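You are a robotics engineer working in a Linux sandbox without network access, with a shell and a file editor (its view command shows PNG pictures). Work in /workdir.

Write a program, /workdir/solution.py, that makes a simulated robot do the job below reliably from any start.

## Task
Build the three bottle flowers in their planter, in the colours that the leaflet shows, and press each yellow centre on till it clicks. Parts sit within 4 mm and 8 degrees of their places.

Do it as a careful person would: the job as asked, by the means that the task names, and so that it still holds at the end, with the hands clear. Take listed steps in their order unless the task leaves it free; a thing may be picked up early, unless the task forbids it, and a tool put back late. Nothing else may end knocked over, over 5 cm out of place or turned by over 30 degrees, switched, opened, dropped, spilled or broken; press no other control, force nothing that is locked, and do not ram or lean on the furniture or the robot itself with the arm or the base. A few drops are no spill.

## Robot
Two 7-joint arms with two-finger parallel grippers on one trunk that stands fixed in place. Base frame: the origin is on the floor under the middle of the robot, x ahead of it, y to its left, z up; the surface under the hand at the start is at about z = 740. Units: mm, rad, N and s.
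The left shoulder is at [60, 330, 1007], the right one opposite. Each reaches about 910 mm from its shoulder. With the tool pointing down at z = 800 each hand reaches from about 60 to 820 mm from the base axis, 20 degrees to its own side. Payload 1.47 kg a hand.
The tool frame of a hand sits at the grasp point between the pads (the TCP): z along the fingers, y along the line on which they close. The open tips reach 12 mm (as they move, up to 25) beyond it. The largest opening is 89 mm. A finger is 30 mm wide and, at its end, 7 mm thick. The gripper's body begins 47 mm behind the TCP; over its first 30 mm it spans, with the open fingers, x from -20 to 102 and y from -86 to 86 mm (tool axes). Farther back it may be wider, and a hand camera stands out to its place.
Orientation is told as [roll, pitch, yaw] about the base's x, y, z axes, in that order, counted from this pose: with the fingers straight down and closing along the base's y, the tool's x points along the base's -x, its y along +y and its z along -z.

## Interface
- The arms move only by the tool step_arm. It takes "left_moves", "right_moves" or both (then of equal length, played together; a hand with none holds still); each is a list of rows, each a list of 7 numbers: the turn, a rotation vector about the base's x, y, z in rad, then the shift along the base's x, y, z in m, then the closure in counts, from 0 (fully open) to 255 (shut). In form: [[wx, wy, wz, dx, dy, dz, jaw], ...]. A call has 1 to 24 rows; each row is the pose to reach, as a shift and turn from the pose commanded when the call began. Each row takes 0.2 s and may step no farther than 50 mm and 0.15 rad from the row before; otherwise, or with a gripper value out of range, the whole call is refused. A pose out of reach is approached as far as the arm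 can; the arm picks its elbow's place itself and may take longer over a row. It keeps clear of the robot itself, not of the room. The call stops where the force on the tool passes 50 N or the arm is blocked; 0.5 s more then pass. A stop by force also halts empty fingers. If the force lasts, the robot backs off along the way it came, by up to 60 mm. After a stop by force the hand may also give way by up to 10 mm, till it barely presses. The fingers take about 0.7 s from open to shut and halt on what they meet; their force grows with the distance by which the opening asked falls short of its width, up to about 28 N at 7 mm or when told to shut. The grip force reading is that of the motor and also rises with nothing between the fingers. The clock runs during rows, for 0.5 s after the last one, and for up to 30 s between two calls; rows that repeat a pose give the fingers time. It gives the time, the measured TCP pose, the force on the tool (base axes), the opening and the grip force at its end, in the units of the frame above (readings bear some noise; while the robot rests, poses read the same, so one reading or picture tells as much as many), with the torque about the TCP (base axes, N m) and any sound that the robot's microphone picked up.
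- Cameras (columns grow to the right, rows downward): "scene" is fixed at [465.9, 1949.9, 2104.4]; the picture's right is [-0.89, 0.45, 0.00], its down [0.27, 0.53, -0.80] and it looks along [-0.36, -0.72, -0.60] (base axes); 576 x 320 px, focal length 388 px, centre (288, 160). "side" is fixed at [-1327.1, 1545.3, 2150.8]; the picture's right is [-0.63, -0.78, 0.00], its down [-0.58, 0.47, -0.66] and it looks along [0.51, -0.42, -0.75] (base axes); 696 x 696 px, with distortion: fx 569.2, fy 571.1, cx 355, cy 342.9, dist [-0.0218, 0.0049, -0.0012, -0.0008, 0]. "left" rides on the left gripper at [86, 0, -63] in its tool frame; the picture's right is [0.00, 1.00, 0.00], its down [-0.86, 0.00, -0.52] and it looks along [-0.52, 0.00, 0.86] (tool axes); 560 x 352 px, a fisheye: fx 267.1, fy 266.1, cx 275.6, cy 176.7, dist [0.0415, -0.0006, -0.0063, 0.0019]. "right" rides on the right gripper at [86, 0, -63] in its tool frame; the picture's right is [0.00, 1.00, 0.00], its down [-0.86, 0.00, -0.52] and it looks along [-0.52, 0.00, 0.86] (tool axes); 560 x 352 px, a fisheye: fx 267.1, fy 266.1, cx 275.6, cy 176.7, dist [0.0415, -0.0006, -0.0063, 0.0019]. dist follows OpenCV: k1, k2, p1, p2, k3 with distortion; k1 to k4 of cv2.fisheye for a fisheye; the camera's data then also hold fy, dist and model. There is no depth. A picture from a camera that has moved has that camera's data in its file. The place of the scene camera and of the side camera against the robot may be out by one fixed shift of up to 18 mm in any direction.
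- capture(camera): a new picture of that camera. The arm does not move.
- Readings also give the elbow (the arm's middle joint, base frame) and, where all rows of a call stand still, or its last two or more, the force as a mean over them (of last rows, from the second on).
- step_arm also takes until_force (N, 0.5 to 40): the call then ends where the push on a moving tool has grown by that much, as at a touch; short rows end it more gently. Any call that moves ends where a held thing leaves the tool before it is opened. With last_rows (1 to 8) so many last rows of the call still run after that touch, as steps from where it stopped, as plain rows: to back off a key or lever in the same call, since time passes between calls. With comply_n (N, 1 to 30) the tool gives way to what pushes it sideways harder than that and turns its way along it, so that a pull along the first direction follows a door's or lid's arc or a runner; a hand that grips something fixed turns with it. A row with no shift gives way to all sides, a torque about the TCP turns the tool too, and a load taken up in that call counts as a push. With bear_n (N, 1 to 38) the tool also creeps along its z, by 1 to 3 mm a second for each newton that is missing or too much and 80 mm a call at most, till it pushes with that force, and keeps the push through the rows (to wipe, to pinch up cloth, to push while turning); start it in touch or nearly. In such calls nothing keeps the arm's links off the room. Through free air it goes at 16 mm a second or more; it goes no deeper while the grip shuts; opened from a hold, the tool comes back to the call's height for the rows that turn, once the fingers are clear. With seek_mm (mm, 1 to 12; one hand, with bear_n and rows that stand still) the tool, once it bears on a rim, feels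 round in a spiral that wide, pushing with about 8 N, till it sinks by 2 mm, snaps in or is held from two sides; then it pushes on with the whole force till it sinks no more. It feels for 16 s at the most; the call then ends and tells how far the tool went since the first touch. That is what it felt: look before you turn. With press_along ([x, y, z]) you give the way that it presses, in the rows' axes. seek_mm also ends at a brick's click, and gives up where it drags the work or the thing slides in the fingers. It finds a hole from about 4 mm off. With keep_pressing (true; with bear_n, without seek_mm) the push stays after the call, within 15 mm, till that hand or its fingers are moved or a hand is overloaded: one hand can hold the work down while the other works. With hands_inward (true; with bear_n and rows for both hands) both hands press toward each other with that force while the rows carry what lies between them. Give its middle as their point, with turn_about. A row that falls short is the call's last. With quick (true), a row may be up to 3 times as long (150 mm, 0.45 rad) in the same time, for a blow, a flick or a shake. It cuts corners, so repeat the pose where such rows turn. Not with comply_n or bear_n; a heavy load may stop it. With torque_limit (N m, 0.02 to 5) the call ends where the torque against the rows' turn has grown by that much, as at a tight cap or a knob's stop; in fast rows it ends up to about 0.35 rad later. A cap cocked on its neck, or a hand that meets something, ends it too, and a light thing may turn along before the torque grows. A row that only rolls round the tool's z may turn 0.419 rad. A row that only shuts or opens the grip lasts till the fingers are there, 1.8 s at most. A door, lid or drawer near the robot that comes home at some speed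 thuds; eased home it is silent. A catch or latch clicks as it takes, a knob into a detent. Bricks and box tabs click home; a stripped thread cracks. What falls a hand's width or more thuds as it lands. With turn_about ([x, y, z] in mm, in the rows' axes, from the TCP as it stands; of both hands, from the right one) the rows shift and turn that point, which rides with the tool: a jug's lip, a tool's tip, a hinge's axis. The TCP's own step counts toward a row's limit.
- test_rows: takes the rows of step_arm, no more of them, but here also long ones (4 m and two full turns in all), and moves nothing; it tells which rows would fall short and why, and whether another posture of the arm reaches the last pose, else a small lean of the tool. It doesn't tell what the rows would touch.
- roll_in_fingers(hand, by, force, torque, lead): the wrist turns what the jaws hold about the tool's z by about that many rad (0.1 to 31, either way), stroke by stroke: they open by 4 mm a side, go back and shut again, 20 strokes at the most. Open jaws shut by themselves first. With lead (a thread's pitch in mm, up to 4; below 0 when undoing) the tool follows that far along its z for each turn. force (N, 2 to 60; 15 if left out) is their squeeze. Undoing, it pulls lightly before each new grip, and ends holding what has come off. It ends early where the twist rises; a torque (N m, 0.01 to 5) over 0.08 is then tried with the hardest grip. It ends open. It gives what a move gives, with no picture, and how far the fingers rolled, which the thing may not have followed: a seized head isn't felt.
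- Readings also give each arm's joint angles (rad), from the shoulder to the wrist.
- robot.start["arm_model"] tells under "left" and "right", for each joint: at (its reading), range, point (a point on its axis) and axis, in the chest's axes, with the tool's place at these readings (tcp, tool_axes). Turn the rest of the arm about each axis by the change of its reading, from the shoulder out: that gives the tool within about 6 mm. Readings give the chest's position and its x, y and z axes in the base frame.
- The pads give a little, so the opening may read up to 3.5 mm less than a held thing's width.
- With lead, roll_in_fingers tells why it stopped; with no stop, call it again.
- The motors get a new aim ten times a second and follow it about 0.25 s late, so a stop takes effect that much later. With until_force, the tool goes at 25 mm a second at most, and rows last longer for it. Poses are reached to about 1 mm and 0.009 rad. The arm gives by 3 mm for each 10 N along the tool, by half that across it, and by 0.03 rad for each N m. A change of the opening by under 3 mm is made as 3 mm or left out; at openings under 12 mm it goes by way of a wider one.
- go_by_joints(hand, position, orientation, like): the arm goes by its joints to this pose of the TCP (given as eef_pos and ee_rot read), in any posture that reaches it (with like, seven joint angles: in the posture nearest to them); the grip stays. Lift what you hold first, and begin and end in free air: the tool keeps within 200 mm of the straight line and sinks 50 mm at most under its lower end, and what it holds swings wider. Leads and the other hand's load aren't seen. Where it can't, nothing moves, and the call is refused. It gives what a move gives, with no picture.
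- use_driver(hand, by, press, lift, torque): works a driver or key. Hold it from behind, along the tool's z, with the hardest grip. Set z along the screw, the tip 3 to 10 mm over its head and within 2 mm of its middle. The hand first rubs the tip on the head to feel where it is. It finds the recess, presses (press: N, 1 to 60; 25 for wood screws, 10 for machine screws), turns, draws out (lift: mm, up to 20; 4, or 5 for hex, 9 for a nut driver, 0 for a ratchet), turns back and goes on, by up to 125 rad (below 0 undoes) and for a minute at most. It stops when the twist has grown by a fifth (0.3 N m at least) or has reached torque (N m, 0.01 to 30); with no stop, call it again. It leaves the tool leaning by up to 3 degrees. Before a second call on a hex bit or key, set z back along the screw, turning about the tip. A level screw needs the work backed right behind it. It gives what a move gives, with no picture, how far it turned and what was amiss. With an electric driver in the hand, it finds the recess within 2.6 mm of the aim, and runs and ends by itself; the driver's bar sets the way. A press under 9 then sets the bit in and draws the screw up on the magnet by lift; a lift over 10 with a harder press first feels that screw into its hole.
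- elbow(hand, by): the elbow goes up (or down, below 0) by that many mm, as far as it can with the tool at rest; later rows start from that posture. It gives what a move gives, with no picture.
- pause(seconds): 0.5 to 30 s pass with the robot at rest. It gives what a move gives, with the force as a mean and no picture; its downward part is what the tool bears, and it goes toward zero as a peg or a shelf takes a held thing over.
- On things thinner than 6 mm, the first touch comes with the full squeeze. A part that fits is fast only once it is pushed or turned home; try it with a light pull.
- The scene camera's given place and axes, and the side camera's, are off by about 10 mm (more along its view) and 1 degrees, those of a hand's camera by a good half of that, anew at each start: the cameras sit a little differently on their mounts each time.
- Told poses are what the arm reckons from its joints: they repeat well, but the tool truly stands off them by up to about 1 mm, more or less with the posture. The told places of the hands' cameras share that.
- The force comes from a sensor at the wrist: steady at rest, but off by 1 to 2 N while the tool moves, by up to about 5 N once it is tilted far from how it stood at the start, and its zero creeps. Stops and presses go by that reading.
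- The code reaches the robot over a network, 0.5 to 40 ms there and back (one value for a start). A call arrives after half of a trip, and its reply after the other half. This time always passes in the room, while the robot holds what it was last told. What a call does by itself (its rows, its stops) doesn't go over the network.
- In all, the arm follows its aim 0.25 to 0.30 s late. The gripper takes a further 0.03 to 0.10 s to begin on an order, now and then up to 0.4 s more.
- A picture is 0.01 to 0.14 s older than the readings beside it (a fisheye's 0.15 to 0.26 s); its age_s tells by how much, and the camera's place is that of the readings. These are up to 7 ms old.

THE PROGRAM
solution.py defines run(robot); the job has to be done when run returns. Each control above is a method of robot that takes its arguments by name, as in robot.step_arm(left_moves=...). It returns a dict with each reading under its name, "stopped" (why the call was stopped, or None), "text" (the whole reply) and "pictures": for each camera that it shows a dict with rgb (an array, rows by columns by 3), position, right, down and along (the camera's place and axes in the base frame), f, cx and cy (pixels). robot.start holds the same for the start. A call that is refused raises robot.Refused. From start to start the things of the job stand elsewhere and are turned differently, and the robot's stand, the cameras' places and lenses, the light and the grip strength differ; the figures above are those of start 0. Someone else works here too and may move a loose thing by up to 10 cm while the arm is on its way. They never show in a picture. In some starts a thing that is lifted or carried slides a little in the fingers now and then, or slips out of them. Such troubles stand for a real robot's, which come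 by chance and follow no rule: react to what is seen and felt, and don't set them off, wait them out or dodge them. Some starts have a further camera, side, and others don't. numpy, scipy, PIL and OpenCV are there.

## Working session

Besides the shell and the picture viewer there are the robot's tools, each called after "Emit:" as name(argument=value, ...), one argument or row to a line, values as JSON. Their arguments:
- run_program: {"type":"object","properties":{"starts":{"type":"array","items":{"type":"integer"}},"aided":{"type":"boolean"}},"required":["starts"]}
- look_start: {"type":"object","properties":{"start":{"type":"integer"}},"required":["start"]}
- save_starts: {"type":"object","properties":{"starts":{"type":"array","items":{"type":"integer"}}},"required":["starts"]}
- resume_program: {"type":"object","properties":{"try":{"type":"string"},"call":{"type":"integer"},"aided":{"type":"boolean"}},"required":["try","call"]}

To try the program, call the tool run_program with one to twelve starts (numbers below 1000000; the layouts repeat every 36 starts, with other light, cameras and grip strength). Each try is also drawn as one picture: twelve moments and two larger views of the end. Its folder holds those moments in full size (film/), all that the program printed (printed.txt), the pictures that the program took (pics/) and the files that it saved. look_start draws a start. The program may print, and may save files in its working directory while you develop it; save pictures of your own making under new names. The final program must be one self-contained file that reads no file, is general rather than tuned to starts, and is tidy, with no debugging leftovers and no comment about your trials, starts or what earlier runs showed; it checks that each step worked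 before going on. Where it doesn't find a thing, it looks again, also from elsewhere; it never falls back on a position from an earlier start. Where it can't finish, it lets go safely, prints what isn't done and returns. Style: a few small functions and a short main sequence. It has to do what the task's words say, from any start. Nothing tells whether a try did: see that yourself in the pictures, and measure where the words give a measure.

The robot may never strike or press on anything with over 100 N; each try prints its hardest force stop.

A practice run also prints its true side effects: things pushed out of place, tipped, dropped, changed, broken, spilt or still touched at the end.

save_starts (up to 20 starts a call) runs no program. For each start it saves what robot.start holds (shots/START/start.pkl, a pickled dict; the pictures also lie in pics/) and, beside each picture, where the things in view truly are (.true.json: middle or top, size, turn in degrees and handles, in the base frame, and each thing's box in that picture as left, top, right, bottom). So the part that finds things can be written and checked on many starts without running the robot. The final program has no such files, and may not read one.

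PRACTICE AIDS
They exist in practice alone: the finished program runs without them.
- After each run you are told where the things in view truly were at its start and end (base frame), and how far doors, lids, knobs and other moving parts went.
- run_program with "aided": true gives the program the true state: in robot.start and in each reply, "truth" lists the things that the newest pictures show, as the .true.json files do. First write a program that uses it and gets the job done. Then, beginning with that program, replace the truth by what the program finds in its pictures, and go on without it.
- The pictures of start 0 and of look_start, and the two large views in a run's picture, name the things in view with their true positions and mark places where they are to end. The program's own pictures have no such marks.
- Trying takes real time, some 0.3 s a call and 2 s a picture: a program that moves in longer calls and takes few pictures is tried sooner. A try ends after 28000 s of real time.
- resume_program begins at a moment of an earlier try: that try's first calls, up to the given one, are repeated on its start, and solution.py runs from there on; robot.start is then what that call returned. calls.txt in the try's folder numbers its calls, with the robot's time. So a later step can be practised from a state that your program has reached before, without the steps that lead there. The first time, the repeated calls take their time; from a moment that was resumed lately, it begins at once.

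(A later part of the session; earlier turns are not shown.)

View /workdir/v/a.png

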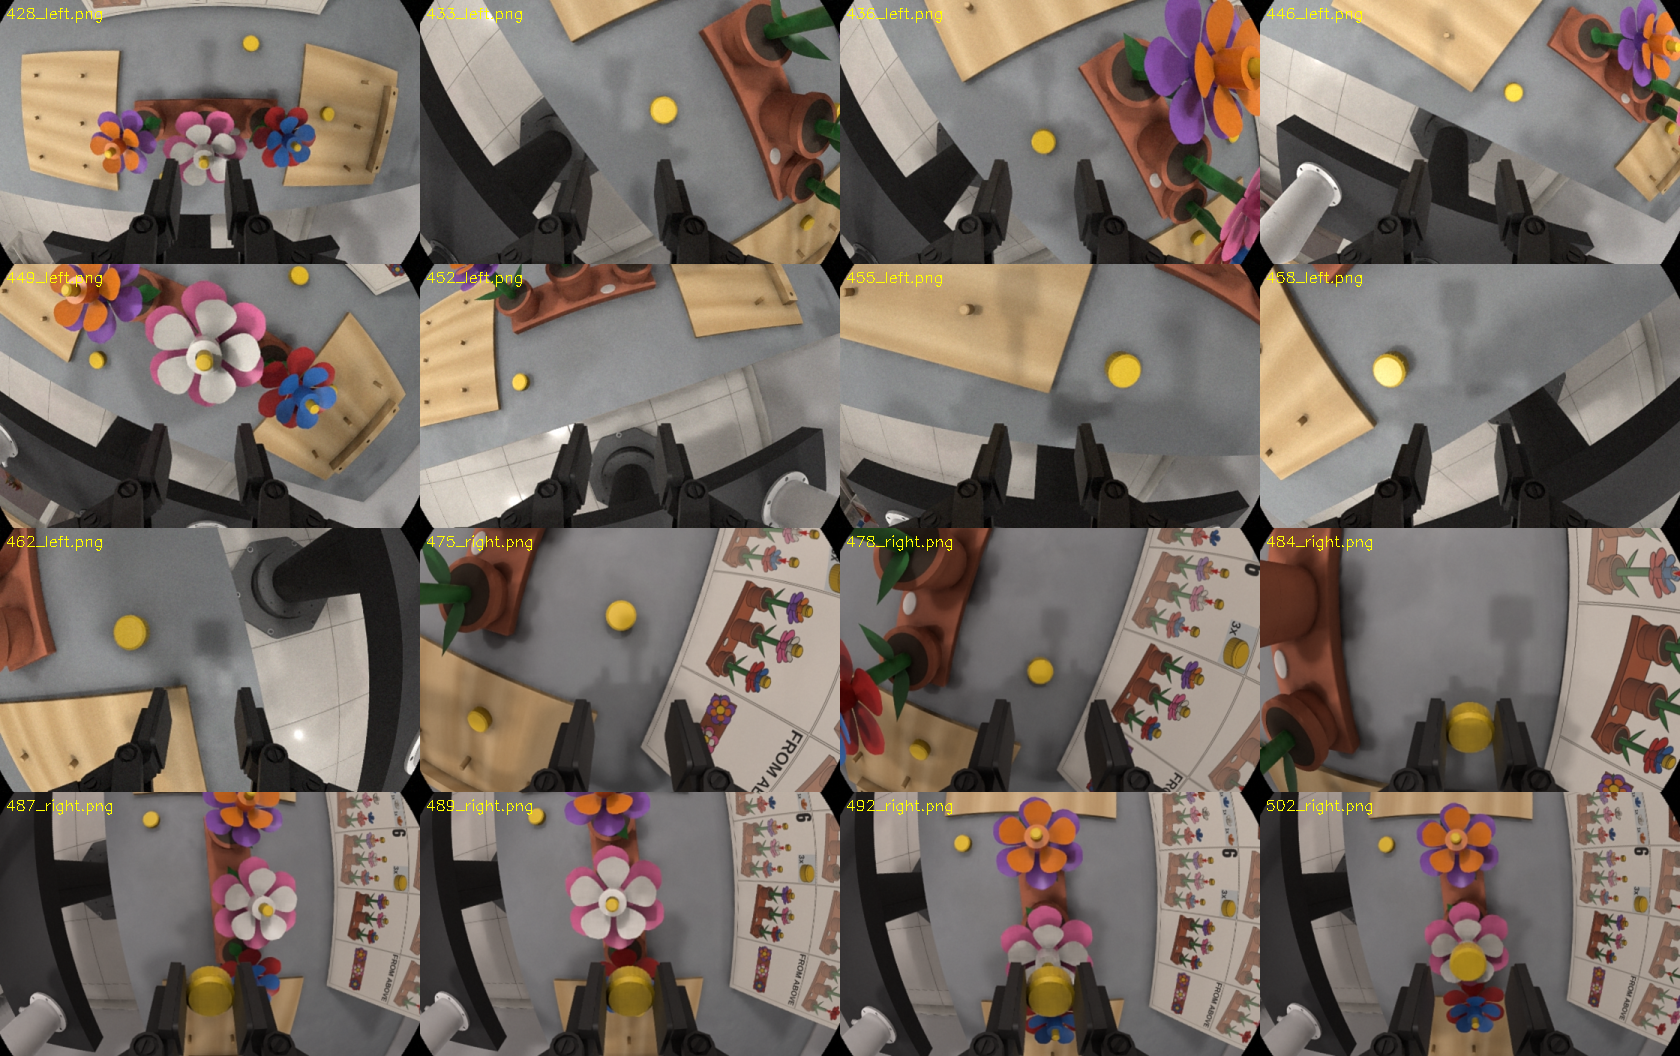

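View /workdir/v/b.png

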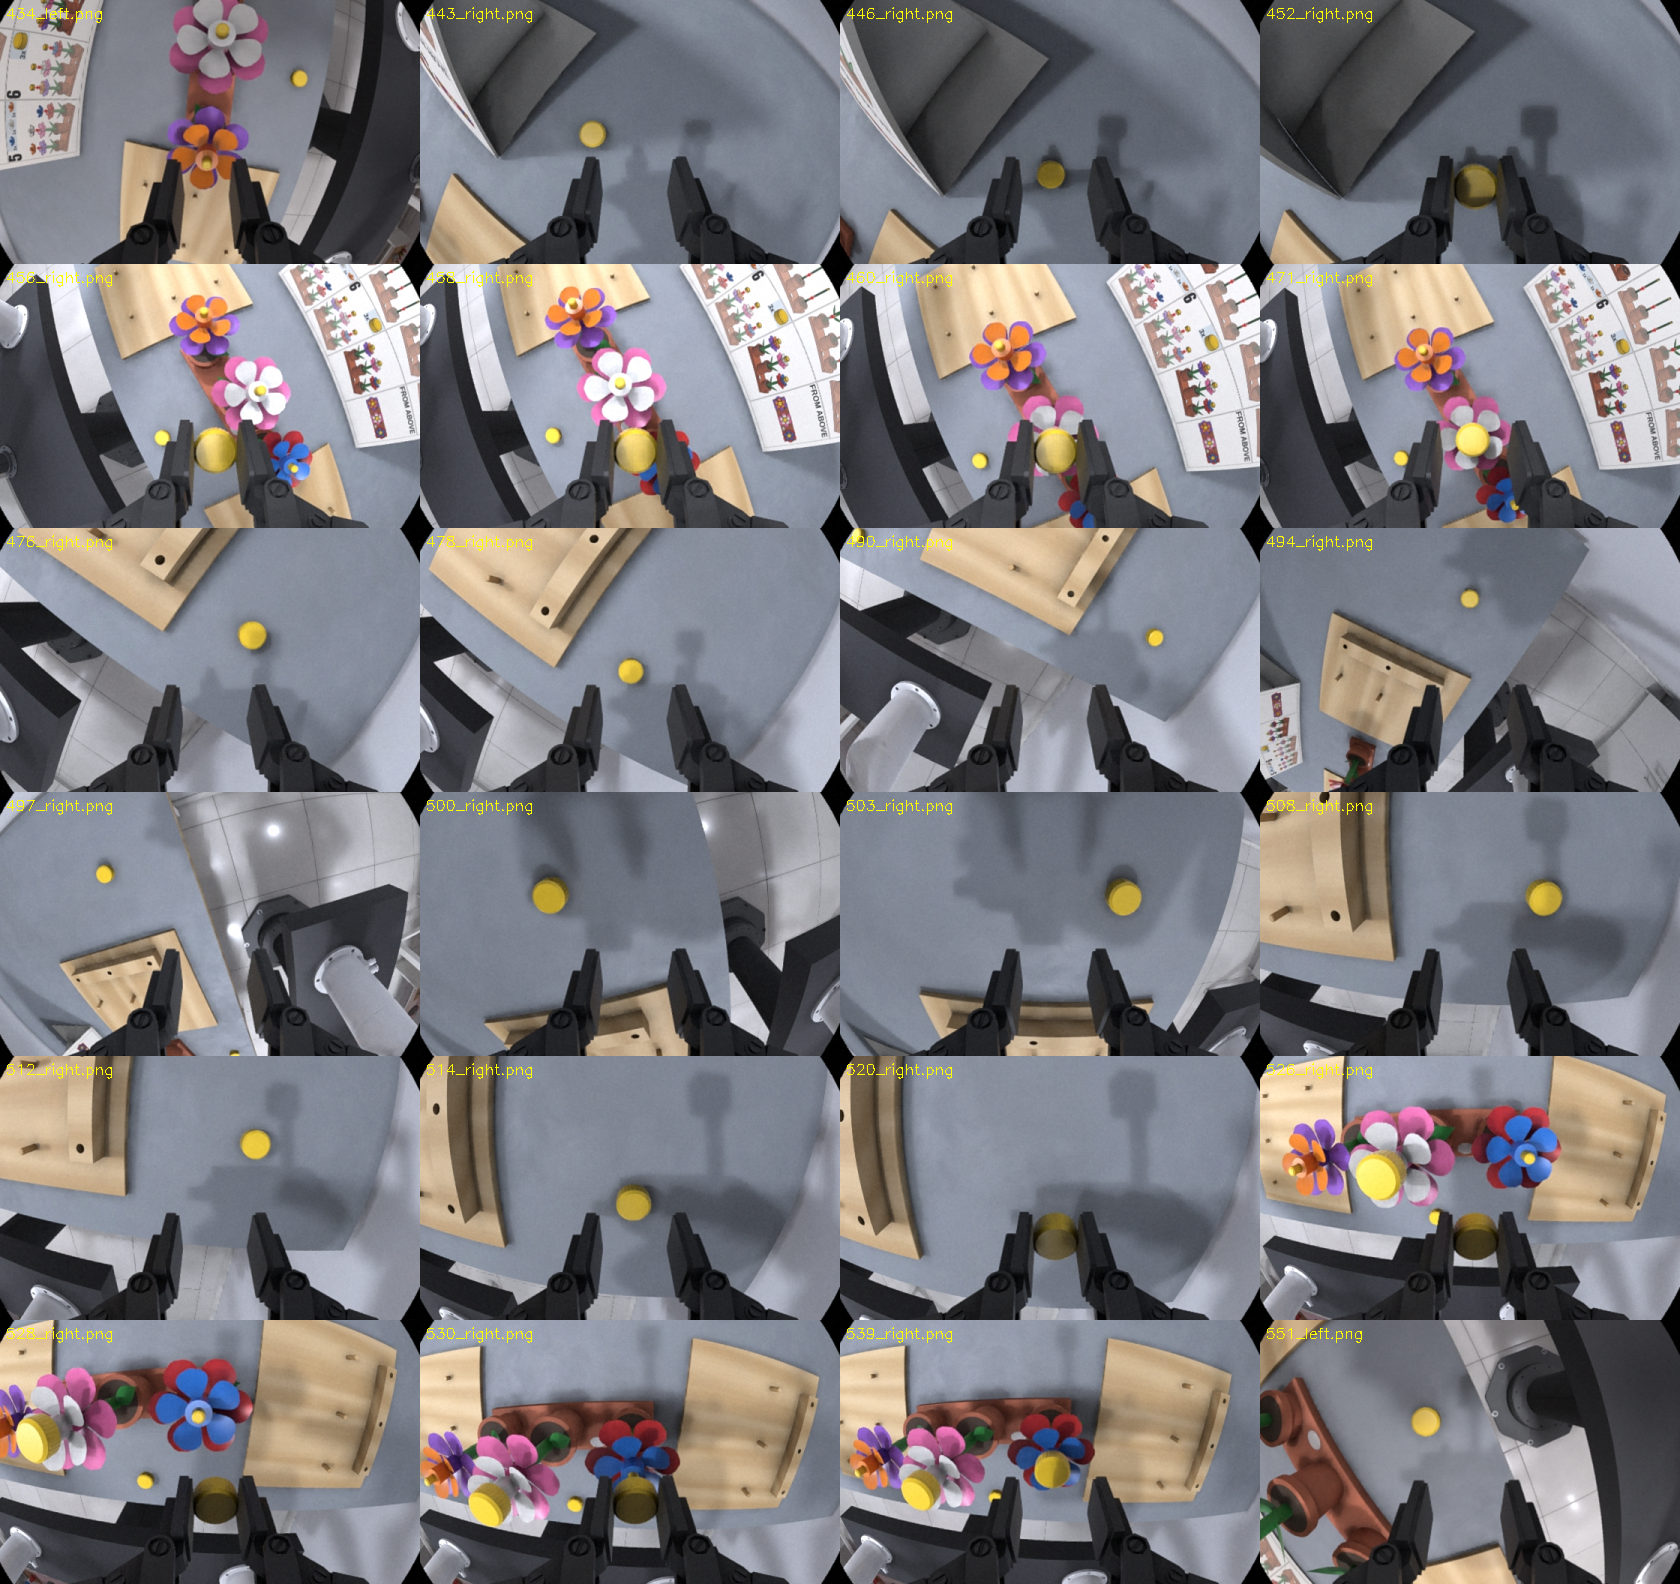

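Emit:
run_program(
  starts=[156,157,158,159,160,161,162,163],
)

```text
start 156: the program ran to its end; ended at 1081 s after 642 calls; force stops 0; side effects: none; picture: runs/035_start156/film.png
truly, at the start (base frame, mm): plaster planter middle [525.0, -114.0, 780.0], turned -100.0 degrees; flower stem middle [411.0, -516.0, 826.0], turned -93.0 degrees; leaf sleeve middle [409.0, -433.0, 787.0], turned -93.0 degrees; large petal ring middle [768.0, 259.0, 749.0], turned 169.0 degrees; small petal ring middle [632.0, 161.0, 749.0], turned 97.0 degrees; flower stem middle [496.0, -520.0, 826.0], turned -93.0 degrees; leaf sleeve middle [500.0, -438.0, 787.0], turned -93.0 degrees; large petal ring middle [353.0, 193.0, 758.0], turned 105.0 degrees; small petal ring middle [563.0, 73.0, 758.0], turned 115.0 degrees; flower stem middle [581.0, -525.0, 826.0], turned -93.0 degrees; leaf sleeve middle [592.0, -444.0, 787.0], turned -93.0 degrees; large petal ring middle [560.0, 385.0, 749.0], turned 145.0 degrees; small petal ring middle [307.0, 91.0, 750.0], turned -124.0 degrees; flower centre middle [337.0, -485.0, 747.0], turned 116.0 degrees; flower centre middle [357.0, -374.0, 753.0], turned -91.0 degrees; flower centre middle [666.0, -18.0, 747.0], turned -14.0 degrees
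truly, at the end (base frame, mm): plaster planter middle [525.0, -114.0, 780.0], turned -100.0 degrees; flower stem middle [526.0, -113.0, 867.0], turned -109.0 degrees; leaf sleeve middle [509.0, -207.0, 824.0], turned -75.0 degrees; large petal ring middle [542.0, -21.0, 885.0], turned 139.0 degrees; small petal ring middle [543.0, -19.0, 904.0], turned 73.0 degrees; flower stem middle [542.0, -21.0, 847.0], turned -92.0 degrees; leaf sleeve middle [542.0, -22.0, 838.0], turned -76.0 degrees; large petal ring middle [526.0, -113.0, 905.0], turned 80.0 degrees; small petal ring middle [525.0, -112.0, 924.0], turned 145.0 degrees; leaf sleeve middle [526.0, -114.0, 858.0], turned -75.0 degrees; large petal ring middle [509.0, -206.0, 871.0], turned 20.0 degrees; small petal ring middle [510.0, -207.0, 890.0], turned -70.0 degrees; flower centre middle [509.0, -206.0, 907.0], turned 159.0 degrees; flower centre middle [542.0, -21.0, 921.0], turned -94.0 degrees; flower centre middle [526.0, -113.0, 941.0], turned -15.0 degrees; flower second parts board middle [501.0, -426.0, 756.0], turned -93.0 degrees
All three flowers are built.

start 157: the program ran to its end; ended at 866 s after 512 calls; force stops 0; side effects: none; picture: runs/035_start157/film.png
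truly, at the start (base frame, mm): plaster planter middle [496.0, 51.0, 780.0], turned -96.0 degrees; flower stem middle [405.0, -345.0, 826.0], turned -90.0 degrees; leaf sleeve middle [398.0, -263.0, 787.0], turned -90.0 degrees; large petal ring middle [616.0, 81.0, 749.0], turned -86.0 degrees; small petal ring middle [325.0, 144.0, 749.0], turned 104.0 degrees; flower stem middle [490.0, -345.0, 826.0], turned -90.0 degrees; leaf sleeve middle [490.0, -263.0, 787.0], turned -90.0 degrees; large petal ring middle [368.0, 498.0, 751.0], turned -8.0 degrees; small petal ring middle [412.0, 327.0, 758.0], turned -80.0 degrees; flower stem middle [575.0, -345.0, 826.0], turned -90.0 degrees; leaf sleeve middle [582.0, -263.0, 787.0], turned -90.0 degrees; large petal ring middle [549.0, 309.0, 758.0], turned -53.0 degrees; small petal ring middle [518.0, 514.0, 749.0], turned 93.0 degrees; flower centre middle [637.0, -142.0, 753.0], turned -37.0 degrees; flower centre middle [627.0, -73.0, 747.0], turned 121.0 degrees; flower centre middle [452.0, -435.0, 747.0], turned -134.0 degrees
truly, at the end (base frame, mm): plaster planter middle [496.0, 52.0, 780.0], turned -96.0 degrees; flower stem middle [506.0, 145.0, 847.0], turned -43.0 degrees; leaf sleeve middle [496.0, 51.0, 858.0], turned -71.0 degrees; large petal ring middle [506.0, 146.0, 885.0], turned -36.0 degrees; small petal ring middle [505.0, 147.0, 904.0], turned 149.0 degrees; flower stem middle [496.0, 52.0, 867.0], turned -47.0 degrees; leaf sleeve middle [486.0, -42.0, 824.0], turned -70.0 degrees; large petal ring middle [496.0, 52.0, 905.0], turned 24.0 degrees; small petal ring middle [497.0, 50.0, 924.0], turned -66.0 degrees; flower stem middle [486.0, -42.0, 833.0], turned -62.0 degrees; leaf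 sleeve middle [506.0, 145.0, 838.0], turned -72.0 degrees; large petal ring middle [485.0, -42.0, 871.0], turned 24.0 degrees; small petal ring middle [486.0, -40.0, 890.0], turned 78.0 degrees; flower centre middle [506.0, 146.0, 921.0], turned -21.0 degrees; flower centre middle [486.0, -42.0, 907.0], turned 168.0 degrees; flower centre middle [496.0, 52.0, 941.0], turned -134.0 degrees
All three flowers are built.

start 158: the program ran to its end; ended at 856 s after 501 calls; force stops 0; side effects: none; picture: runs/035_start158/film.png
truly, at the start (base frame, mm): plaster planter middle [486.0, 30.0, 780.0], turned -85.0 degrees; flower stem middle [423.0, -338.0, 826.0], turned -90.0 degrees; leaf sleeve middle [416.0, -256.0, 787.0], turned -90.0 degrees; large petal ring middle [689.0, 551.0, 749.0], turned 75.0 degrees; small petal ring middle [329.0, 170.0, 749.0], turned 84.0 degrees; flower stem middle [508.0, -338.0, 826.0], turned -90.0 degrees; leaf sleeve middle [508.0, -256.0, 787.0], turned -90.0 degrees; large petal ring middle [341.0, 328.0, 755.0], turned -64.0 degrees; small petal ring middle [443.0, 519.0, 749.0], turned -177.0 degrees; flower stem middle [593.0, -338.0, 826.0], turned -90.0 degrees; leaf sleeve middle [600.0, -256.0, 787.0], turned -90.0 degrees; large petal ring middle [490.0, 422.0, 758.0], turned -90.0 degrees; small petal ring middle [632.0, 114.0, 749.0], turned 63.0 degrees; flower centre middle [384.0, 62.0, 747.0], turned 11.0 degrees; flower centre middle [408.0, -68.0, 747.0], turned -65.0 degrees; flower centre middle [542.0, -424.0, 747.0], turned 13.0 degrees
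truly, at the end (base frame, mm): plaster planter middle [487.0, 30.0, 780.0], turned -85.0 degrees; flower stem middle [486.0, 31.0, 867.0], turned -48.0 degrees; leaf sleeve middle [480.0, 123.0, 838.0], turned -61.0 degrees; large petal ring middle [480.0, 124.0, 885.0], turned 94.0 degrees; small petal ring middle [479.0, 126.0, 904.0], turned 89.0 degrees; flower stem middle [479.0, 124.0, 847.0], turned -53.0 degrees; leaf sleeve middle [494.0, -64.0, 824.0], turned -59.0 degrees; large petal ring middle [486.0, 31.0, 905.0], turned 155.0 degrees; small petal ring middle [484.0, 32.0, 924.0], turned 160.0 degrees; flower stem middle [494.0, -63.0, 833.0], turned -71.0 degrees; leaf sleeve middle [487.0, 30.0, 858.0], turned -60.0 degrees; large petal ring middle [494.0, -63.0, 871.0], turned -145.0 degrees; small petal ring middle [495.0, -65.0, 890.0], turned -56.0 degrees; flower centre middle [480.0, 124.0, 921.0], turned -22.0 degrees; flower centre middle [486.0, 31.0, 941.0], turned -78.0 degrees; flower centre middle [494.0, -63.0, 907.0], turned 66.0 degrees
All three flowers are built.

start 159: the program ran to its end; ended at 954 s after 554 calls; force stops 0; side effects: none; picture: runs/035_start159/film.png
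truly, at the start (base frame, mm): plaster planter middle [390.0, -122.0, 780.0], turned -81.0 degrees; flower stem middle [305.0, -495.0, 826.0], turned -90.0 degrees; leaf sleeve middle [298.0, -413.0, 787.0], turned -90.0 degrees; large petal ring middle [683.0, 398.0, 749.0], turned -51.0 degrees; small petal ring middle [522.0, -22.0, 749.0], turned -92.0 degrees; flower stem middle [390.0, -495.0, 826.0], turned -90.0 degrees; leaf sleeve middle [390.0, -413.0, 787.0], turned -90.0 degrees; large petal ring middle [274.0, 350.0, 751.0], turned 125.0 degrees; small petal ring middle [294.0, 243.0, 758.0], turned 12.0 degrees; flower stem middle [475.0, -495.0, 826.0], turned -90.0 degrees; leaf sleeve middle [482.0, -413.0, 787.0], turned -90.0 degrees; large petal ring middle [389.0, 349.0, 751.0], turned -93.0 degrees; small petal ring middle [571.0, 229.0, 749.0], turned -11.0 degrees; flower centre middle [350.0, -426.0, 756.0], turned -16.0 degrees; flower centre middle [508.0, -114.0, 747.0], turned -71.0 degrees; flower centre middle [387.0, -552.0, 747.0], turned 100.0 degrees
truly, at the end (base frame, mm): plaster planter middle [390.0, -122.0, 780.0], turned -81.0 degrees; flower stem middle [405.0, -215.0, 833.0], turned -78.0 degrees; leaf sleeve middle [375.0, -30.0, 838.0], turned -55.0 degrees; large petal ring middle [375.0, -29.0, 885.0], turned -21.0 degrees; small petal ring middle [374.0, -31.0, 904.0], turned -123.0 degrees; flower stem middle [375.0, -29.0, 847.0], turned -112.0 degrees; leaf sleeve middle [406.0, -216.0, 824.0], turned -55.0 degrees; large petal ring middle [390.0, -123.0, 905.0], turned -21.0 degrees; small petal ring middle [391.0, -124.0, 924.0], turned -50.0 degrees; flower stem middle [390.0, -123.0, 867.0], turned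 -89.0 degrees; leaf sleeve middle [390.0, -124.0, 858.0], turned -55.0 degrees; large petal ring middle [406.0, -215.0, 871.0], turned 99.0 degrees; small petal ring middle [408.0, -214.0, 890.0], turned 21.0 degrees; flower centre middle [375.0, -29.0, 921.0], turned 98.0 degrees; flower centre middle [406.0, -215.0, 907.0], turned -67.0 degrees; flower centre middle [390.0, -123.0, 941.0], turned 85.0 degrees
Going on after a setback: the fingers missed the yellow centre
All three flowers are built.

start 160: the program ran to its end; ended at 891 s after 525 calls; force stops 0; side effects: none; picture: runs/035_start160/film.png
truly, at the start (base frame, mm): plaster planter middle [527.0, 31.0, 780.0], turned -110.0 degrees; flower stem middle [405.0, -345.0, 826.0], turned -90.0 degrees; leaf sleeve middle [398.0, -263.0, 787.0], turned -90.0 degrees; large petal ring middle [778.0, 507.0, 749.0], turned 109.0 degrees; small petal ring middle [353.0, 353.0, 758.0], turned 116.0 degrees; flower stem middle [490.0, -345.0, 826.0], turned -90.0 degrees; leaf sleeve middle [490.0, -263.0, 787.0], turned -90.0 degrees; large petal ring middle [388.0, 180.0, 749.0], turned -169.0 degrees; small petal ring middle [552.0, 475.0, 758.0], turned 14.0 degrees; flower stem middle [575.0, -345.0, 826.0], turned -90.0 degrees; leaf sleeve middle [582.0, -263.0, 787.0], turned -90.0 degrees; large petal ring middle [362.0, 537.0, 751.0], turned 115.0 degrees; small petal ring middle [463.0, 557.0, 749.0], turned 147.0 degrees; flower centre middle [324.0, -27.0, 747.0], turned -179.0 degrees; flower centre middle [551.0, -488.0, 747.0], turned 128.0 degrees; flower centre middle [360.0, 72.0, 747.0], turned -121.0 degrees
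truly, at the end (base frame, mm): plaster planter middle [527.0, 31.0, 780.0], turned -110.0 degrees; flower stem middle [494.0, -57.0, 833.0], turned -51.0 degrees; leaf sleeve middle [560.0, 118.0, 838.0], turned -85.0 degrees; large petal ring middle [561.0, 119.0, 885.0], turned 69.0 degrees; small petal ring middle [563.0, 119.0, 904.0], turned -9.0 degrees; flower stem middle [528.0, 30.0, 867.0], turned -53.0 degrees; leaf sleeve middle [528.0, 29.0, 858.0], turned -84.0 degrees; large petal ring middle [528.0, 30.0, 905.0], turned -168.0 degrees; small petal ring middle [530.0, 30.0, 924.0], turned -7.0 degrees; flower stem middle [560.0, 119.0, 847.0], turned -58.0 degrees; leaf sleeve middle [494.0, -58.0, 824.0], turned -85.0 degrees; large petal ring middle [495.0, -57.0, 871.0], turned 128.0 degrees; small petal ring middle [494.0, -56.0, 890.0], turned 135.0 degrees; flower centre middle [495.0, -57.0, 907.0], turned 178.0 degrees; flower centre middle [528.0, 30.0, 941.0], turned 125.0 degrees; flower centre middle [561.0, 119.0, 921.0], turned -105.0 degrees
All three flowers are built.

start 161: the program ran to its end; ended at 826 s after 475 calls; force stops 0; side effects: none; picture: runs/035_start161/film.png
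truly, at the start (base frame, mm): plaster planter middle [568.0, -112.0, 780.0], turned -81.0 degrees; flower stem middle [420.0, -503.0, 826.0], turned -91.0 degrees; leaf sleeve middle [414.0, -421.0, 787.0], turned -91.0 degrees; large petal ring middle [769.0, 236.0, 749.0], turned -137.0 degrees; small petal ring middle [440.0, -128.0, 749.0], turned 48.0 degrees; flower stem middle [505.0, -504.0, 826.0], turned -91.0 degrees; leaf sleeve middle [506.0, -422.0, 787.0], turned -91.0 degrees; large petal ring middle [401.0, 303.0, 756.0], turned -53.0 degrees; small petal ring middle [587.0, 80.0, 758.0], turned -74.0 degrees; flower stem middle [590.0, -505.0, 826.0], turned -91.0 degrees; leaf sleeve middle [598.0, -423.0, 787.0], turned -91.0 degrees; large petal ring middle [599.0, 195.0, 758.0], turned 13.0 degrees; small petal ring middle [425.0, 74.0, 758.0], turned -98.0 degrees; flower centre middle [383.0, -349.0, 756.0], turned -162.0 degrees; flower centre middle [678.0, -260.0, 747.0], turned 171.0 degrees; flower centre middle [639.0, -463.0, 756.0], turned -114.0 degrees
truly, at the end (base frame, mm): plaster planter middle [568.0, -112.0, 780.0], turned -81.0 degrees; flower stem middle [584.0, -204.0, 833.0], turned -63.0 degrees; leaf sleeve middle [584.0, -205.0, 824.0], turned -55.0 degrees; large petal ring middle [554.0, -19.0, 885.0], turned -141.0 degrees; small petal ring middle [553.0, -17.0, 904.0], turned 93.0 degrees; flower stem middle [569.0, -112.0, 867.0], turned -90.0 degrees; leaf sleeve middle [569.0, -113.0, 858.0], turned -56.0 degrees; large petal ring middle [569.0, -111.0, 905.0], turned -140.0 degrees; small petal ring middle [570.0, -113.0, 924.0], turned -51.0 degrees; flower stem middle [553.0, -19.0, 847.0], turned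 -109.0 degrees; leaf sleeve middle [554.0, -20.0, 838.0], turned -56.0 degrees; large petal ring middle [584.0, -204.0, 871.0], turned 39.0 degrees; small petal ring middle [584.0, -206.0, 890.0], turned -121.0 degrees; flower centre middle [553.0, -19.0, 921.0], turned -168.0 degrees; flower centre middle [569.0, -111.0, 941.0], turned 168.0 degrees; flower centre middle [584.0, -204.0, 907.0], turned -116.0 degrees
All three flowers are built.

start 162: the program ran to its end; ended at 850 s after 504 calls; force stops 0; side effects: none; picture: runs/035_start162/film.png
truly, at the start (base frame, mm): plaster planter middle [673.0, -108.0, 780.0], turned -73.0 degrees; flower stem middle [555.0, -495.0, 826.0], turned -90.0 degrees; leaf sleeve middle [548.0, -413.0, 787.0], turned -90.0 degrees; large petal ring middle [724.0, 333.0, 758.0], turned -72.0 degrees; small petal ring middle [451.0, 217.0, 750.0], turned 33.0 degrees; flower stem middle [640.0, -495.0, 826.0], turned -90.0 degrees; leaf sleeve middle [640.0, -413.0, 787.0], turned -90.0 degrees; large petal ring middle [517.0, -67.0, 749.0], turned 63.0 degrees; small petal ring middle [741.0, 89.0, 758.0], turned -30.0 degrees; flower stem middle [725.0, -495.0, 826.0], turned -90.0 degrees; leaf sleeve middle [732.0, -413.0, 787.0], turned -90.0 degrees; large petal ring middle [607.0, 275.0, 758.0], turned -88.0 degrees; small petal ring middle [492.0, 58.0, 752.0], turned -76.0 degrees; flower centre middle [846.0, -555.0, 747.0], turned 86.0 degrees; flower centre middle [793.0, -34.0, 747.0], turned 5.0 degrees; flower centre middle [607.0, -580.0, 747.0], turned 65.0 degrees
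truly, at the end (base frame, mm): plaster planter middle [673.0, -108.0, 780.0], turned -73.0 degrees; flower stem middle [699.0, -197.0, 833.0], turned -84.0 degrees; leaf sleeve middle [673.0, -108.0, 858.0], turned -49.0 degrees; large petal ring middle [646.0, -17.0, 885.0], turned -134.0 degrees; small petal ring middle [648.0, -16.0, 904.0], turned 28.0 degrees; flower stem middle [646.0, -18.0, 847.0], turned -81.0 degrees; leaf sleeve middle [700.0, -198.0, 824.0], turned -48.0 degrees; large petal ring middle [673.0, -107.0, 905.0], turned 47.0 degrees; small petal ring middle [674.0, -106.0, 924.0], turned 28.0 degrees; flower stem middle [673.0, -108.0, 867.0], turned -86.0 degrees; leaf sleeve middle [646.0, -18.0, 838.0], turned -49.0 degrees; large petal ring middle [699.0, -197.0, 871.0], turned -73.0 degrees; small petal ring middle [701.0, -196.0, 890.0], turned 31.0 degrees; flower centre middle [673.0, -107.0, 941.0], turned 64.0 degrees; flower centre middle [646.0, -17.0, 921.0], turned 4.0 degrees; flower centre middle [699.0, -197.0, 907.0], turned 64.0 degrees
All three flowers are built.

start 163: the program ran to its end; ended at 908 s after 532 calls; force stops 0; side effects: none; picture: runs/035_start163/film.png
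truly, at the start (base frame, mm): plaster planter middle [604.0, 24.0, 780.0], turned -89.0 degrees; flower stem middle [494.0, -350.0, 826.0], turned -95.0 degrees; leaf sleeve middle [494.0, -267.0, 787.0], turned -95.0 degrees; large petal ring middle [697.0, 379.0, 758.0], turned -55.0 degrees; small petal ring middle [690.0, 531.0, 749.0], turned 155.0 degrees; flower stem middle [578.0, -358.0, 826.0], turned -95.0 degrees; leaf sleeve middle [586.0, -276.0, 787.0], turned -95.0 degrees; large petal ring middle [463.0, 129.0, 749.0], turned 116.0 degrees; small petal ring middle [730.0, 116.0, 749.0], turned 9.0 degrees; flower stem middle [663.0, -366.0, 826.0], turned -95.0 degrees; leaf sleeve middle [678.0, -285.0, 787.0], turned -95.0 degrees; large petal ring middle [452.0, 301.0, 755.0], turned 100.0 degrees; small petal ring middle [602.0, 307.0, 758.0], turned -85.0 degrees; flower centre middle [682.0, -481.0, 747.0], turned 173.0 degrees; flower centre middle [491.0, 31.0, 747.0], turned 138.0 degrees; flower centre middle [498.0, -72.0, 747.0], turned -147.0 degrees
truly, at the end (base frame, mm): plaster planter middle [604.0, 24.0, 780.0], turned -89.0 degrees; flower stem middle [606.0, -69.0, 833.0], turned -96.0 degrees; leaf sleeve middle [607.0, -70.0, 824.0], turned -63.0 degrees; large petal ring middle [602.0, 119.0, 885.0], turned -29.0 degrees; small petal ring middle [602.0, 119.0, 904.0], turned 157.0 degrees; flower stem middle [605.0, 24.0, 867.0], turned -94.0 degrees; leaf sleeve middle [605.0, 23.0, 858.0], turned -64.0 degrees; large petal ring middle [606.0, 24.0, 905.0], turned 152.0 degrees; small petal ring middle [607.0, 25.0, 924.0], turned 13.0 degrees; flower stem middle [602.0, 118.0, 847.0], turned -34.0 degrees; leaf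 sleeve middle [603.0, 117.0, 838.0], turned -64.0 degrees; large petal ring middle [606.0, -69.0, 871.0], turned 32.0 degrees; small petal ring middle [606.0, -70.0, 890.0], turned -131.0 degrees; flower centre middle [606.0, -69.0, 907.0], turned -148.0 degrees; flower centre middle [606.0, 24.0, 941.0], turned 109.0 degrees; flower centre middle [603.0, 119.0, 921.0], turned -69.0 degrees
Going on after a setback: the fingers missed the pink large ring
All three flowers are built.
```

Emit:
run_program(
  starts=[164,165,166,167,168,169],
)

```text
start 164: the program ran to its end; ended at 905 s after 520 calls; force stops 0; side effects: none; picture: runs/036_start164/film.png
truly, at the start (base frame, mm): plaster planter middle [453.0, 44.0, 780.0], turned -86.0 degrees; flower stem middle [355.0, -345.0, 826.0], turned -90.0 degrees; leaf sleeve middle [348.0, -263.0, 787.0], turned -90.0 degrees; large petal ring middle [359.0, 270.0, 758.0], turned -169.0 degrees; small petal ring middle [335.0, 47.0, 749.0], turned -138.0 degrees; flower stem middle [440.0, -345.0, 826.0], turned -90.0 degrees; leaf sleeve middle [440.0, -263.0, 787.0], turned -90.0 degrees; large petal ring middle [291.0, 383.0, 759.0], turned 167.0 degrees; small petal ring middle [292.0, 179.0, 749.0], turned -78.0 degrees; flower stem middle [525.0, -345.0, 826.0], turned -90.0 degrees; leaf sleeve middle [532.0, -263.0, 787.0], turned -90.0 degrees; large petal ring middle [605.0, 563.0, 749.0], turned -94.0 degrees; small petal ring middle [622.0, 440.0, 749.0], turned -8.0 degrees; flower centre middle [371.0, -62.0, 747.0], turned 106.0 degrees; flower centre middle [264.0, -310.0, 747.0], turned 161.0 degrees; flower centre middle [740.0, -257.0, 747.0], turned 76.0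 degrees
truly, at the end (base frame, mm): plaster planter middle [453.0, 44.0, 780.0], turned -86.0 degrees; flower stem middle [447.0, 138.0, 847.0], turned -24.0 degrees; leaf sleeve middle [447.0, 137.0, 838.0], turned -62.0 degrees; large petal ring middle [447.0, 138.0, 885.0], turned 153.0 degrees; small petal ring middle [447.0, 139.0, 904.0], turned 86.0 degrees; flower stem middle [453.0, 44.0, 867.0], turned -53.0 degrees; leaf sleeve middle [453.0, 43.0, 858.0], turned -61.0 degrees; large petal ring middle [453.0, 44.0, 905.0], turned -87.0 degrees; small petal ring middle [452.0, 43.0, 924.0], turned -129.0 degrees; flower stem middle [458.0, -50.0, 833.0], turned -55.0 degrees; leaf sleeve middle [459.0, -50.0, 824.0], turned -61.0 degrees; large petal ring middle [458.0, -50.0, 871.0], turned -147.0 degrees; small petal ring middle [459.0, -51.0, 890.0], turned -56.0 degrees; flower centre middle [453.0, 44.0, 941.0], turned 98.0 degrees; flower centre middle [458.0, -50.0, 907.0], turned -163.0 degrees; flower centre middle [447.0, 137.0, 921.0], turned 118.0 degrees
All three flowers are built.

start 165: the program ran to its end; ended at 1058 s after 586 calls; force stops 0; side effects: none; picture: runs/036_start165/film.png
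truly, at the start (base frame, mm): plaster planter middle [638.0, 3.0, 780.0], turned -91.0 degrees; flower stem middle [585.0, -427.0, 826.0], turned -82.0 degrees; leaf sleeve middle [567.0, -347.0, 787.0], turned -82.0 degrees; large petal ring middle [898.0, 312.0, 749.0], turned 94.0 degrees; small petal ring middle [472.0, 61.0, 749.0], turned 108.0 degrees; flower stem middle [670.0, -414.0, 826.0], turned -82.0 degrees; leaf sleeve middle [658.0, -333.0, 787.0], turned -82.0 degrees; large petal ring middle [504.0, 184.0, 758.0], turned -72.0 degrees; small petal ring middle [540.0, -44.0, 749.0], turned 40.0 degrees; flower stem middle [754.0, -402.0, 826.0], turned -82.0 degrees; leaf sleeve middle [749.0, -320.0, 787.0], turned -82.0 degrees; large petal ring middle [747.0, 33.0, 749.0], turned 166.0 degrees; small petal ring middle [727.0, 298.0, 758.0], turned 100.0 degrees; flower centre middle [612.0, -468.0, 752.0], turned -168.0 degrees; flower centre middle [657.0, -154.0, 747.0], turned 92.0 degrees; flower centre middle [475.0, -116.0, 747.0], turned 162.0 degrees
truly, at the end (base frame, mm): plaster planter middle [638.0, 3.0, 780.0], turned -91.0 degrees; flower stem middle [638.0, 3.0, 867.0], turned -83.0 degrees; leaf sleeve middle [637.0, -92.0, 824.0], turned -66.0 degrees; large petal ring middle [641.0, 98.0, 885.0], turned 29.0 degrees; small petal ring middle [643.0, 98.0, 904.0], turned 11.0 degrees; flower stem middle [637.0, -91.0, 833.0], turned -77.0 degrees; leaf sleeve middle [639.0, 3.0, 858.0], turned -65.0 degrees; large petal ring middle [638.0, 3.0, 905.0], turned -31.0 degrees; small petal ring middle [636.0, 4.0, 924.0], turned 155.0 degrees; flower stem middle [640.0, 98.0, 847.0], turned -32.0 degrees; leaf sleeve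 middle [641.0, 97.0, 838.0], turned -66.0 degrees; large petal ring middle [637.0, -91.0, 871.0], turned 148.0 degrees; small petal ring middle [637.0, -89.0, 890.0], turned 83.0 degrees; flower centre middle [638.0, 3.0, 941.0], turned -118.0 degrees; flower centre middle [637.0, -91.0, 907.0], turned -30.0 degrees; flower centre middle [641.0, 98.0, 921.0], turned -145.0 degrees
Going on after a setback: the red large ring is not where it was
Going on after a setback: the arm did not get there
Going on after a setback: the arm did not get there
Going on after a setback: the arm did not get there
All three flowers are built.

start 166: the program ran to its end; ended at 863 s after 501 calls; force stops 0; side effects: none; picture: runs/036_start166/film.png
truly, at the start (base frame, mm): plaster planter middle [478.0, 126.0, 780.0], turned -86.0 degrees; flower stem middle [439.0, -280.0, 826.0], turned -87.0 degrees; leaf sleeve middle [427.0, -199.0, 787.0], turned -87.0 degrees; large petal ring middle [605.0, 621.0, 749.0], turned -104.0 degrees; small petal ring middle [574.0, 199.0, 749.0], turned 107.0 degrees; flower stem middle [524.0, -275.0, 826.0], turned -87.0 degrees; leaf sleeve middle [519.0, -194.0, 787.0], turned -87.0 degrees; large petal ring middle [362.0, 532.0, 758.0], turned 74.0 degrees; small petal ring middle [367.0, 116.0, 749.0], turned 8.0 degrees; flower stem middle [609.0, -270.0, 826.0], turned -87.0 degrees; leaf sleeve middle [611.0, -188.0, 787.0], turned -87.0 degrees; large petal ring middle [759.0, 446.0, 749.0], turned -111.0 degrees; small petal ring middle [577.0, 307.0, 758.0], turned 114.0 degrees; flower centre middle [527.0, -475.0, 747.0], turned -146.0 degrees; flower centre middle [340.0, -310.0, 747.0], turned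 1.0 degrees; flower centre middle [426.0, -76.0, 756.0], turned -135.0 degrees
truly, at the end (base frame, mm): plaster planter middle [478.0, 126.0, 780.0], turned -86.0 degrees; leaf sleeve middle [472.0, 219.0, 838.0], turned -61.0 degrees; large petal ring middle [472.0, 220.0, 885.0], turned -86.0 degrees; small petal ring middle [470.0, 221.0, 904.0], turned 160.0 degrees; flower stem middle [478.0, 126.0, 867.0], turned -89.0 degrees; leaf sleeve middle [478.0, 125.0, 858.0], turned -62.0 degrees; large petal ring middle [478.0, 126.0, 905.0], turned 94.0 degrees; small petal ring middle [479.0, 125.0, 924.0], turned -57.0 degrees; flower stem middle [471.0, 220.0, 847.0], turned -39.0 degrees; leaf sleeve middle [485.0, 32.0, 824.0], turned -60.0 degrees; large petal ring middle [485.0, 33.0, 871.0], turned -86.0 degrees; small petal ring middle [485.0, 35.0, 890.0], turned 88.0 degrees; flower centre middle [485.0, 33.0, 907.0], turned -77.0 degrees; flower centre middle [478.0, 126.0, 941.0], turned 54.0 degrees; flower centre middle [472.0, 220.0, 921.0], turned -138.0 degrees; flower first parts board middle [460.0, 416.0, 750.0], turned -95.0 degrees
All three flowers are built.

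start 167: the program ran to its end; ended at 956 s after 542 calls; force stops 0; side effects: none; picture: runs/036_start167/film.png
truly, at the start (base frame, mm): plaster planter middle [640.0, 100.0, 780.0], turned -90.0 degrees; flower stem middle [574.0, -313.0, 826.0], turned -90.0 degrees; leaf sleeve middle [568.0, -231.0, 787.0], turned -90.0 degrees; large petal ring middle [686.0, 481.0, 759.0], turned 123.0 degrees; small petal ring middle [733.0, 215.0, 749.0], turned 34.0 degrees; flower stem middle [659.0, -314.0, 826.0], turned -90.0 degrees; leaf sleeve middle [660.0, -232.0, 787.0], turned -90.0 degrees; large petal ring middle [520.0, 230.0, 749.0], turned 58.0 degrees; small petal ring middle [739.0, 132.0, 749.0], turned 91.0 degrees; flower stem middle [744.0, -314.0, 826.0], turned -90.0 degrees; leaf sleeve middle [752.0, -232.0, 787.0], turned -90.0 degrees; large petal ring middle [494.0, 543.0, 753.0], turned 0.0 degrees; small petal ring middle [581.0, 438.0, 758.0], turned -103.0 degrees; flower centre middle [560.0, 8.0, 747.0], turned 78.0 degrees; flower centre middle [787.0, -15.0, 747.0], turned 15.0 degrees; flower centre middle [487.0, -15.0, 747.0], turned -155.0 degrees
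truly, at the end (base frame, mm): plaster planter middle [640.0, 100.0, 780.0], turned -90.0 degrees; leaf sleeve middle [640.0, 193.0, 838.0], turned -65.0 degrees; large petal ring middle [640.0, 195.0, 885.0], turned 150.0 degrees; small petal ring middle [640.0, 196.0, 904.0], turned 83.0 degrees; flower stem middle [640.0, 7.0, 833.0], turned -90.0 degrees; leaf sleeve middle [640.0, 6.0, 824.0], turned -65.0 degrees; large petal ring middle [640.0, 101.0, 905.0], turned 30.0 degrees; small petal ring middle [641.0, 103.0, 924.0], turned 84.0 degrees; flower stem middle [640.0, 101.0, 867.0], turned -98.0 degrees; leaf sleeve middle [640.0, 100.0, 858.0], turned -64.0 degrees; large petal ring middle [641.0, 7.0, 871.0], turned -151.0 degrees; small petal ring middle [639.0, 6.0, 890.0], turned -132.0 degrees; flower centre middle [640.0, 195.0, 921.0], turned 108.0 degrees; flower centre middle [640.0, 101.0, 941.0], turned 15.0 degrees; flower centre middle [640.0, 7.0, 907.0], turned -180.0 degrees
All three flowers are built.

start 168: the program ran to its end; ended at 896 s after 518 calls; force stops 0; side effects: none; picture: runs/036_start168/film.png
truly, at the start (base frame, mm): plaster planter middle [528.0, 21.0, 780.0], turned -85.0 degrees; flower stem middle [444.0, -399.0, 826.0], turned -87.0 degrees; leaf sleeve middle [433.0, -317.0, 787.0], turned -87.0 degrees; large petal ring middle [642.0, 15.0, 749.0], turned -69.0 degrees; small petal ring middle [540.0, 415.0, 759.0], turned -74.0 degrees; flower stem middle [529.0, -395.0, 826.0], turned -87.0 degrees; leaf sleeve middle [525.0, -313.0, 787.0], turned -87.0 degrees; large petal ring middle [435.0, 484.0, 749.0], turned 159.0 degrees; small petal ring middle [449.0, 298.0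, 758.0], turned 143.0 degrees; flower stem middle [614.0, -391.0, 826.0], turned -87.0 degrees; leaf sleeve middle [617.0, -308.0, 787.0], turned -87.0 degrees; large petal ring middle [408.0, 124.0, 749.0], turned -91.0 degrees; small petal ring middle [538.0, 258.0, 758.0], turned -92.0 degrees; flower centre middle [758.0, -322.0, 747.0], turned 6.0 degrees; flower centre middle [659.0, -114.0, 747.0], turned 99.0 degrees; flower centre middle [435.0, -164.0, 752.0], turned -139.0 degrees
truly, at the end (base frame, mm): plaster planter middle [528.0, 21.0, 780.0], turned -85.0 degrees; flower stem middle [520.0, 115.0, 847.0], turned -49.0 degrees; leaf sleeve middle [528.0, 20.0, 858.0], turned -61.0 degrees; large petal ring middle [520.0, 116.0, 885.0], turned -25.0 degrees; small petal ring middle [522.0, 114.0, 904.0], turned -57.0 degrees; flower stem middle [528.0, 21.0, 867.0], turned -50.0 degrees; leaf sleeve middle [537.0, -73.0, 824.0], turned -60.0 degrees; large petal ring middle [527.0, 21.0, 905.0], turned 154.0 degrees; small petal ring middle [527.0, 22.0, 924.0], turned 88.0 degrees; flower stem middle [536.0, -72.0, 833.0], turned -72.0 degrees; leaf sleeve middle [520.0, 114.0, 838.0], turned -61.0 degrees; large petal ring middle [536.0, -72.0, 871.0], turned -85.0 degrees; small petal ring middle [535.0, -73.0, 890.0], turned -127.0 degrees; flower centre middle [536.0, -72.0, 907.0], turned 7.0 degrees; flower centre middle [521.0, 116.0, 921.0], turned 98.0 degrees; flower centre middle [527.0, 21.0, 941.0], turned -148.0 degrees
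Going on after a setback: the fingers missed the red large ring
All three flowers are built.

start 169: the program ran to its end; ended at 856 s after 483 calls; force stops 0; side effects: none; picture: runs/036_start169/film.png
truly, at the start (base frame, mm): plaster planter middle [547.0, -69.0, 780.0], turned -88.0 degrees; flower stem middle [479.0, -464.0, 826.0], turned -89.0 degrees; leaf sleeve middle [472.0, -382.0, 787.0], turned -89.0 degrees; large petal ring middle [820.0, 337.0, 749.0], turned 168.0 degrees; small petal ring middle [722.0, 248.0, 753.0], turned -85.0 degrees; flower stem middle [564.0, -463.0, 826.0], turned -89.0 degrees; leaf sleeve middle [564.0, -381.0, 787.0], turned -89.0 degrees; large petal ring middle [617.0, 197.0, 758.0], turned 7.0 degrees; small petal ring middle [653.0, -68.0, 749.0], turned 85.0 degrees; flower stem middle [649.0, -462.0, 826.0], turned -89.0 degrees; leaf sleeve middle [656.0, -380.0, 787.0], turned -89.0 degrees; large petal ring middle [636.0, 436.0, 749.0], turned -34.0 degrees; small petal ring middle [398.0, 37.0, 749.0], turned 149.0 degrees; flower centre middle [575.0, -497.0, 756.0], turned 177.0 degrees; flower centre middle [654.0, 25.0, 747.0], turned 22.0 degrees; flower centre middle [693.0, -155.0, 747.0], turned -139.0 degrees
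truly, at the end (base frame, mm): plaster planter middle [547.0, -69.0, 780.0], turned -88.0 degrees; flower stem middle [547.0, -68.0, 867.0], turned -51.0 degrees; leaf sleeve middle [547.0, -69.0, 858.0], turned -63.0 degrees; large petal ring middle [543.0, 25.0, 885.0], turned 152.0 degrees; small petal ring middle [544.0, 24.0, 904.0], turned -58.0 degrees; flower stem middle [543.0, 25.0, 847.0], turned -56.0 degrees; leaf sleeve middle [543.0, 24.0, 838.0], turned -63.0 degrees; large petal ring middle [547.0, -67.0, 905.0], turned -27.0 degrees; small petal ring middle [549.0, -67.0, 924.0], turned 15.0 degrees; flower stem middle [550.0, -163.0, 833.0], turned -87.0 degrees; leaf sleeve middle [551.0, -164.0, 824.0], turned -62.0 degrees; large petal ring middle [551.0, -163.0, 871.0], turned -27.0 degrees; small petal ring middle [551.0, -162.0, 890.0], turned 86.0 degrees; flower centre middle [543.0, 25.0, 921.0], turned -114.0 degrees; flower centre middle [547.0, -67.0, 941.0], turned 43.0 degrees; flower centre middle [551.0, -163.0, 907.0], turned -154.0 degrees
All three flowers are built.
```

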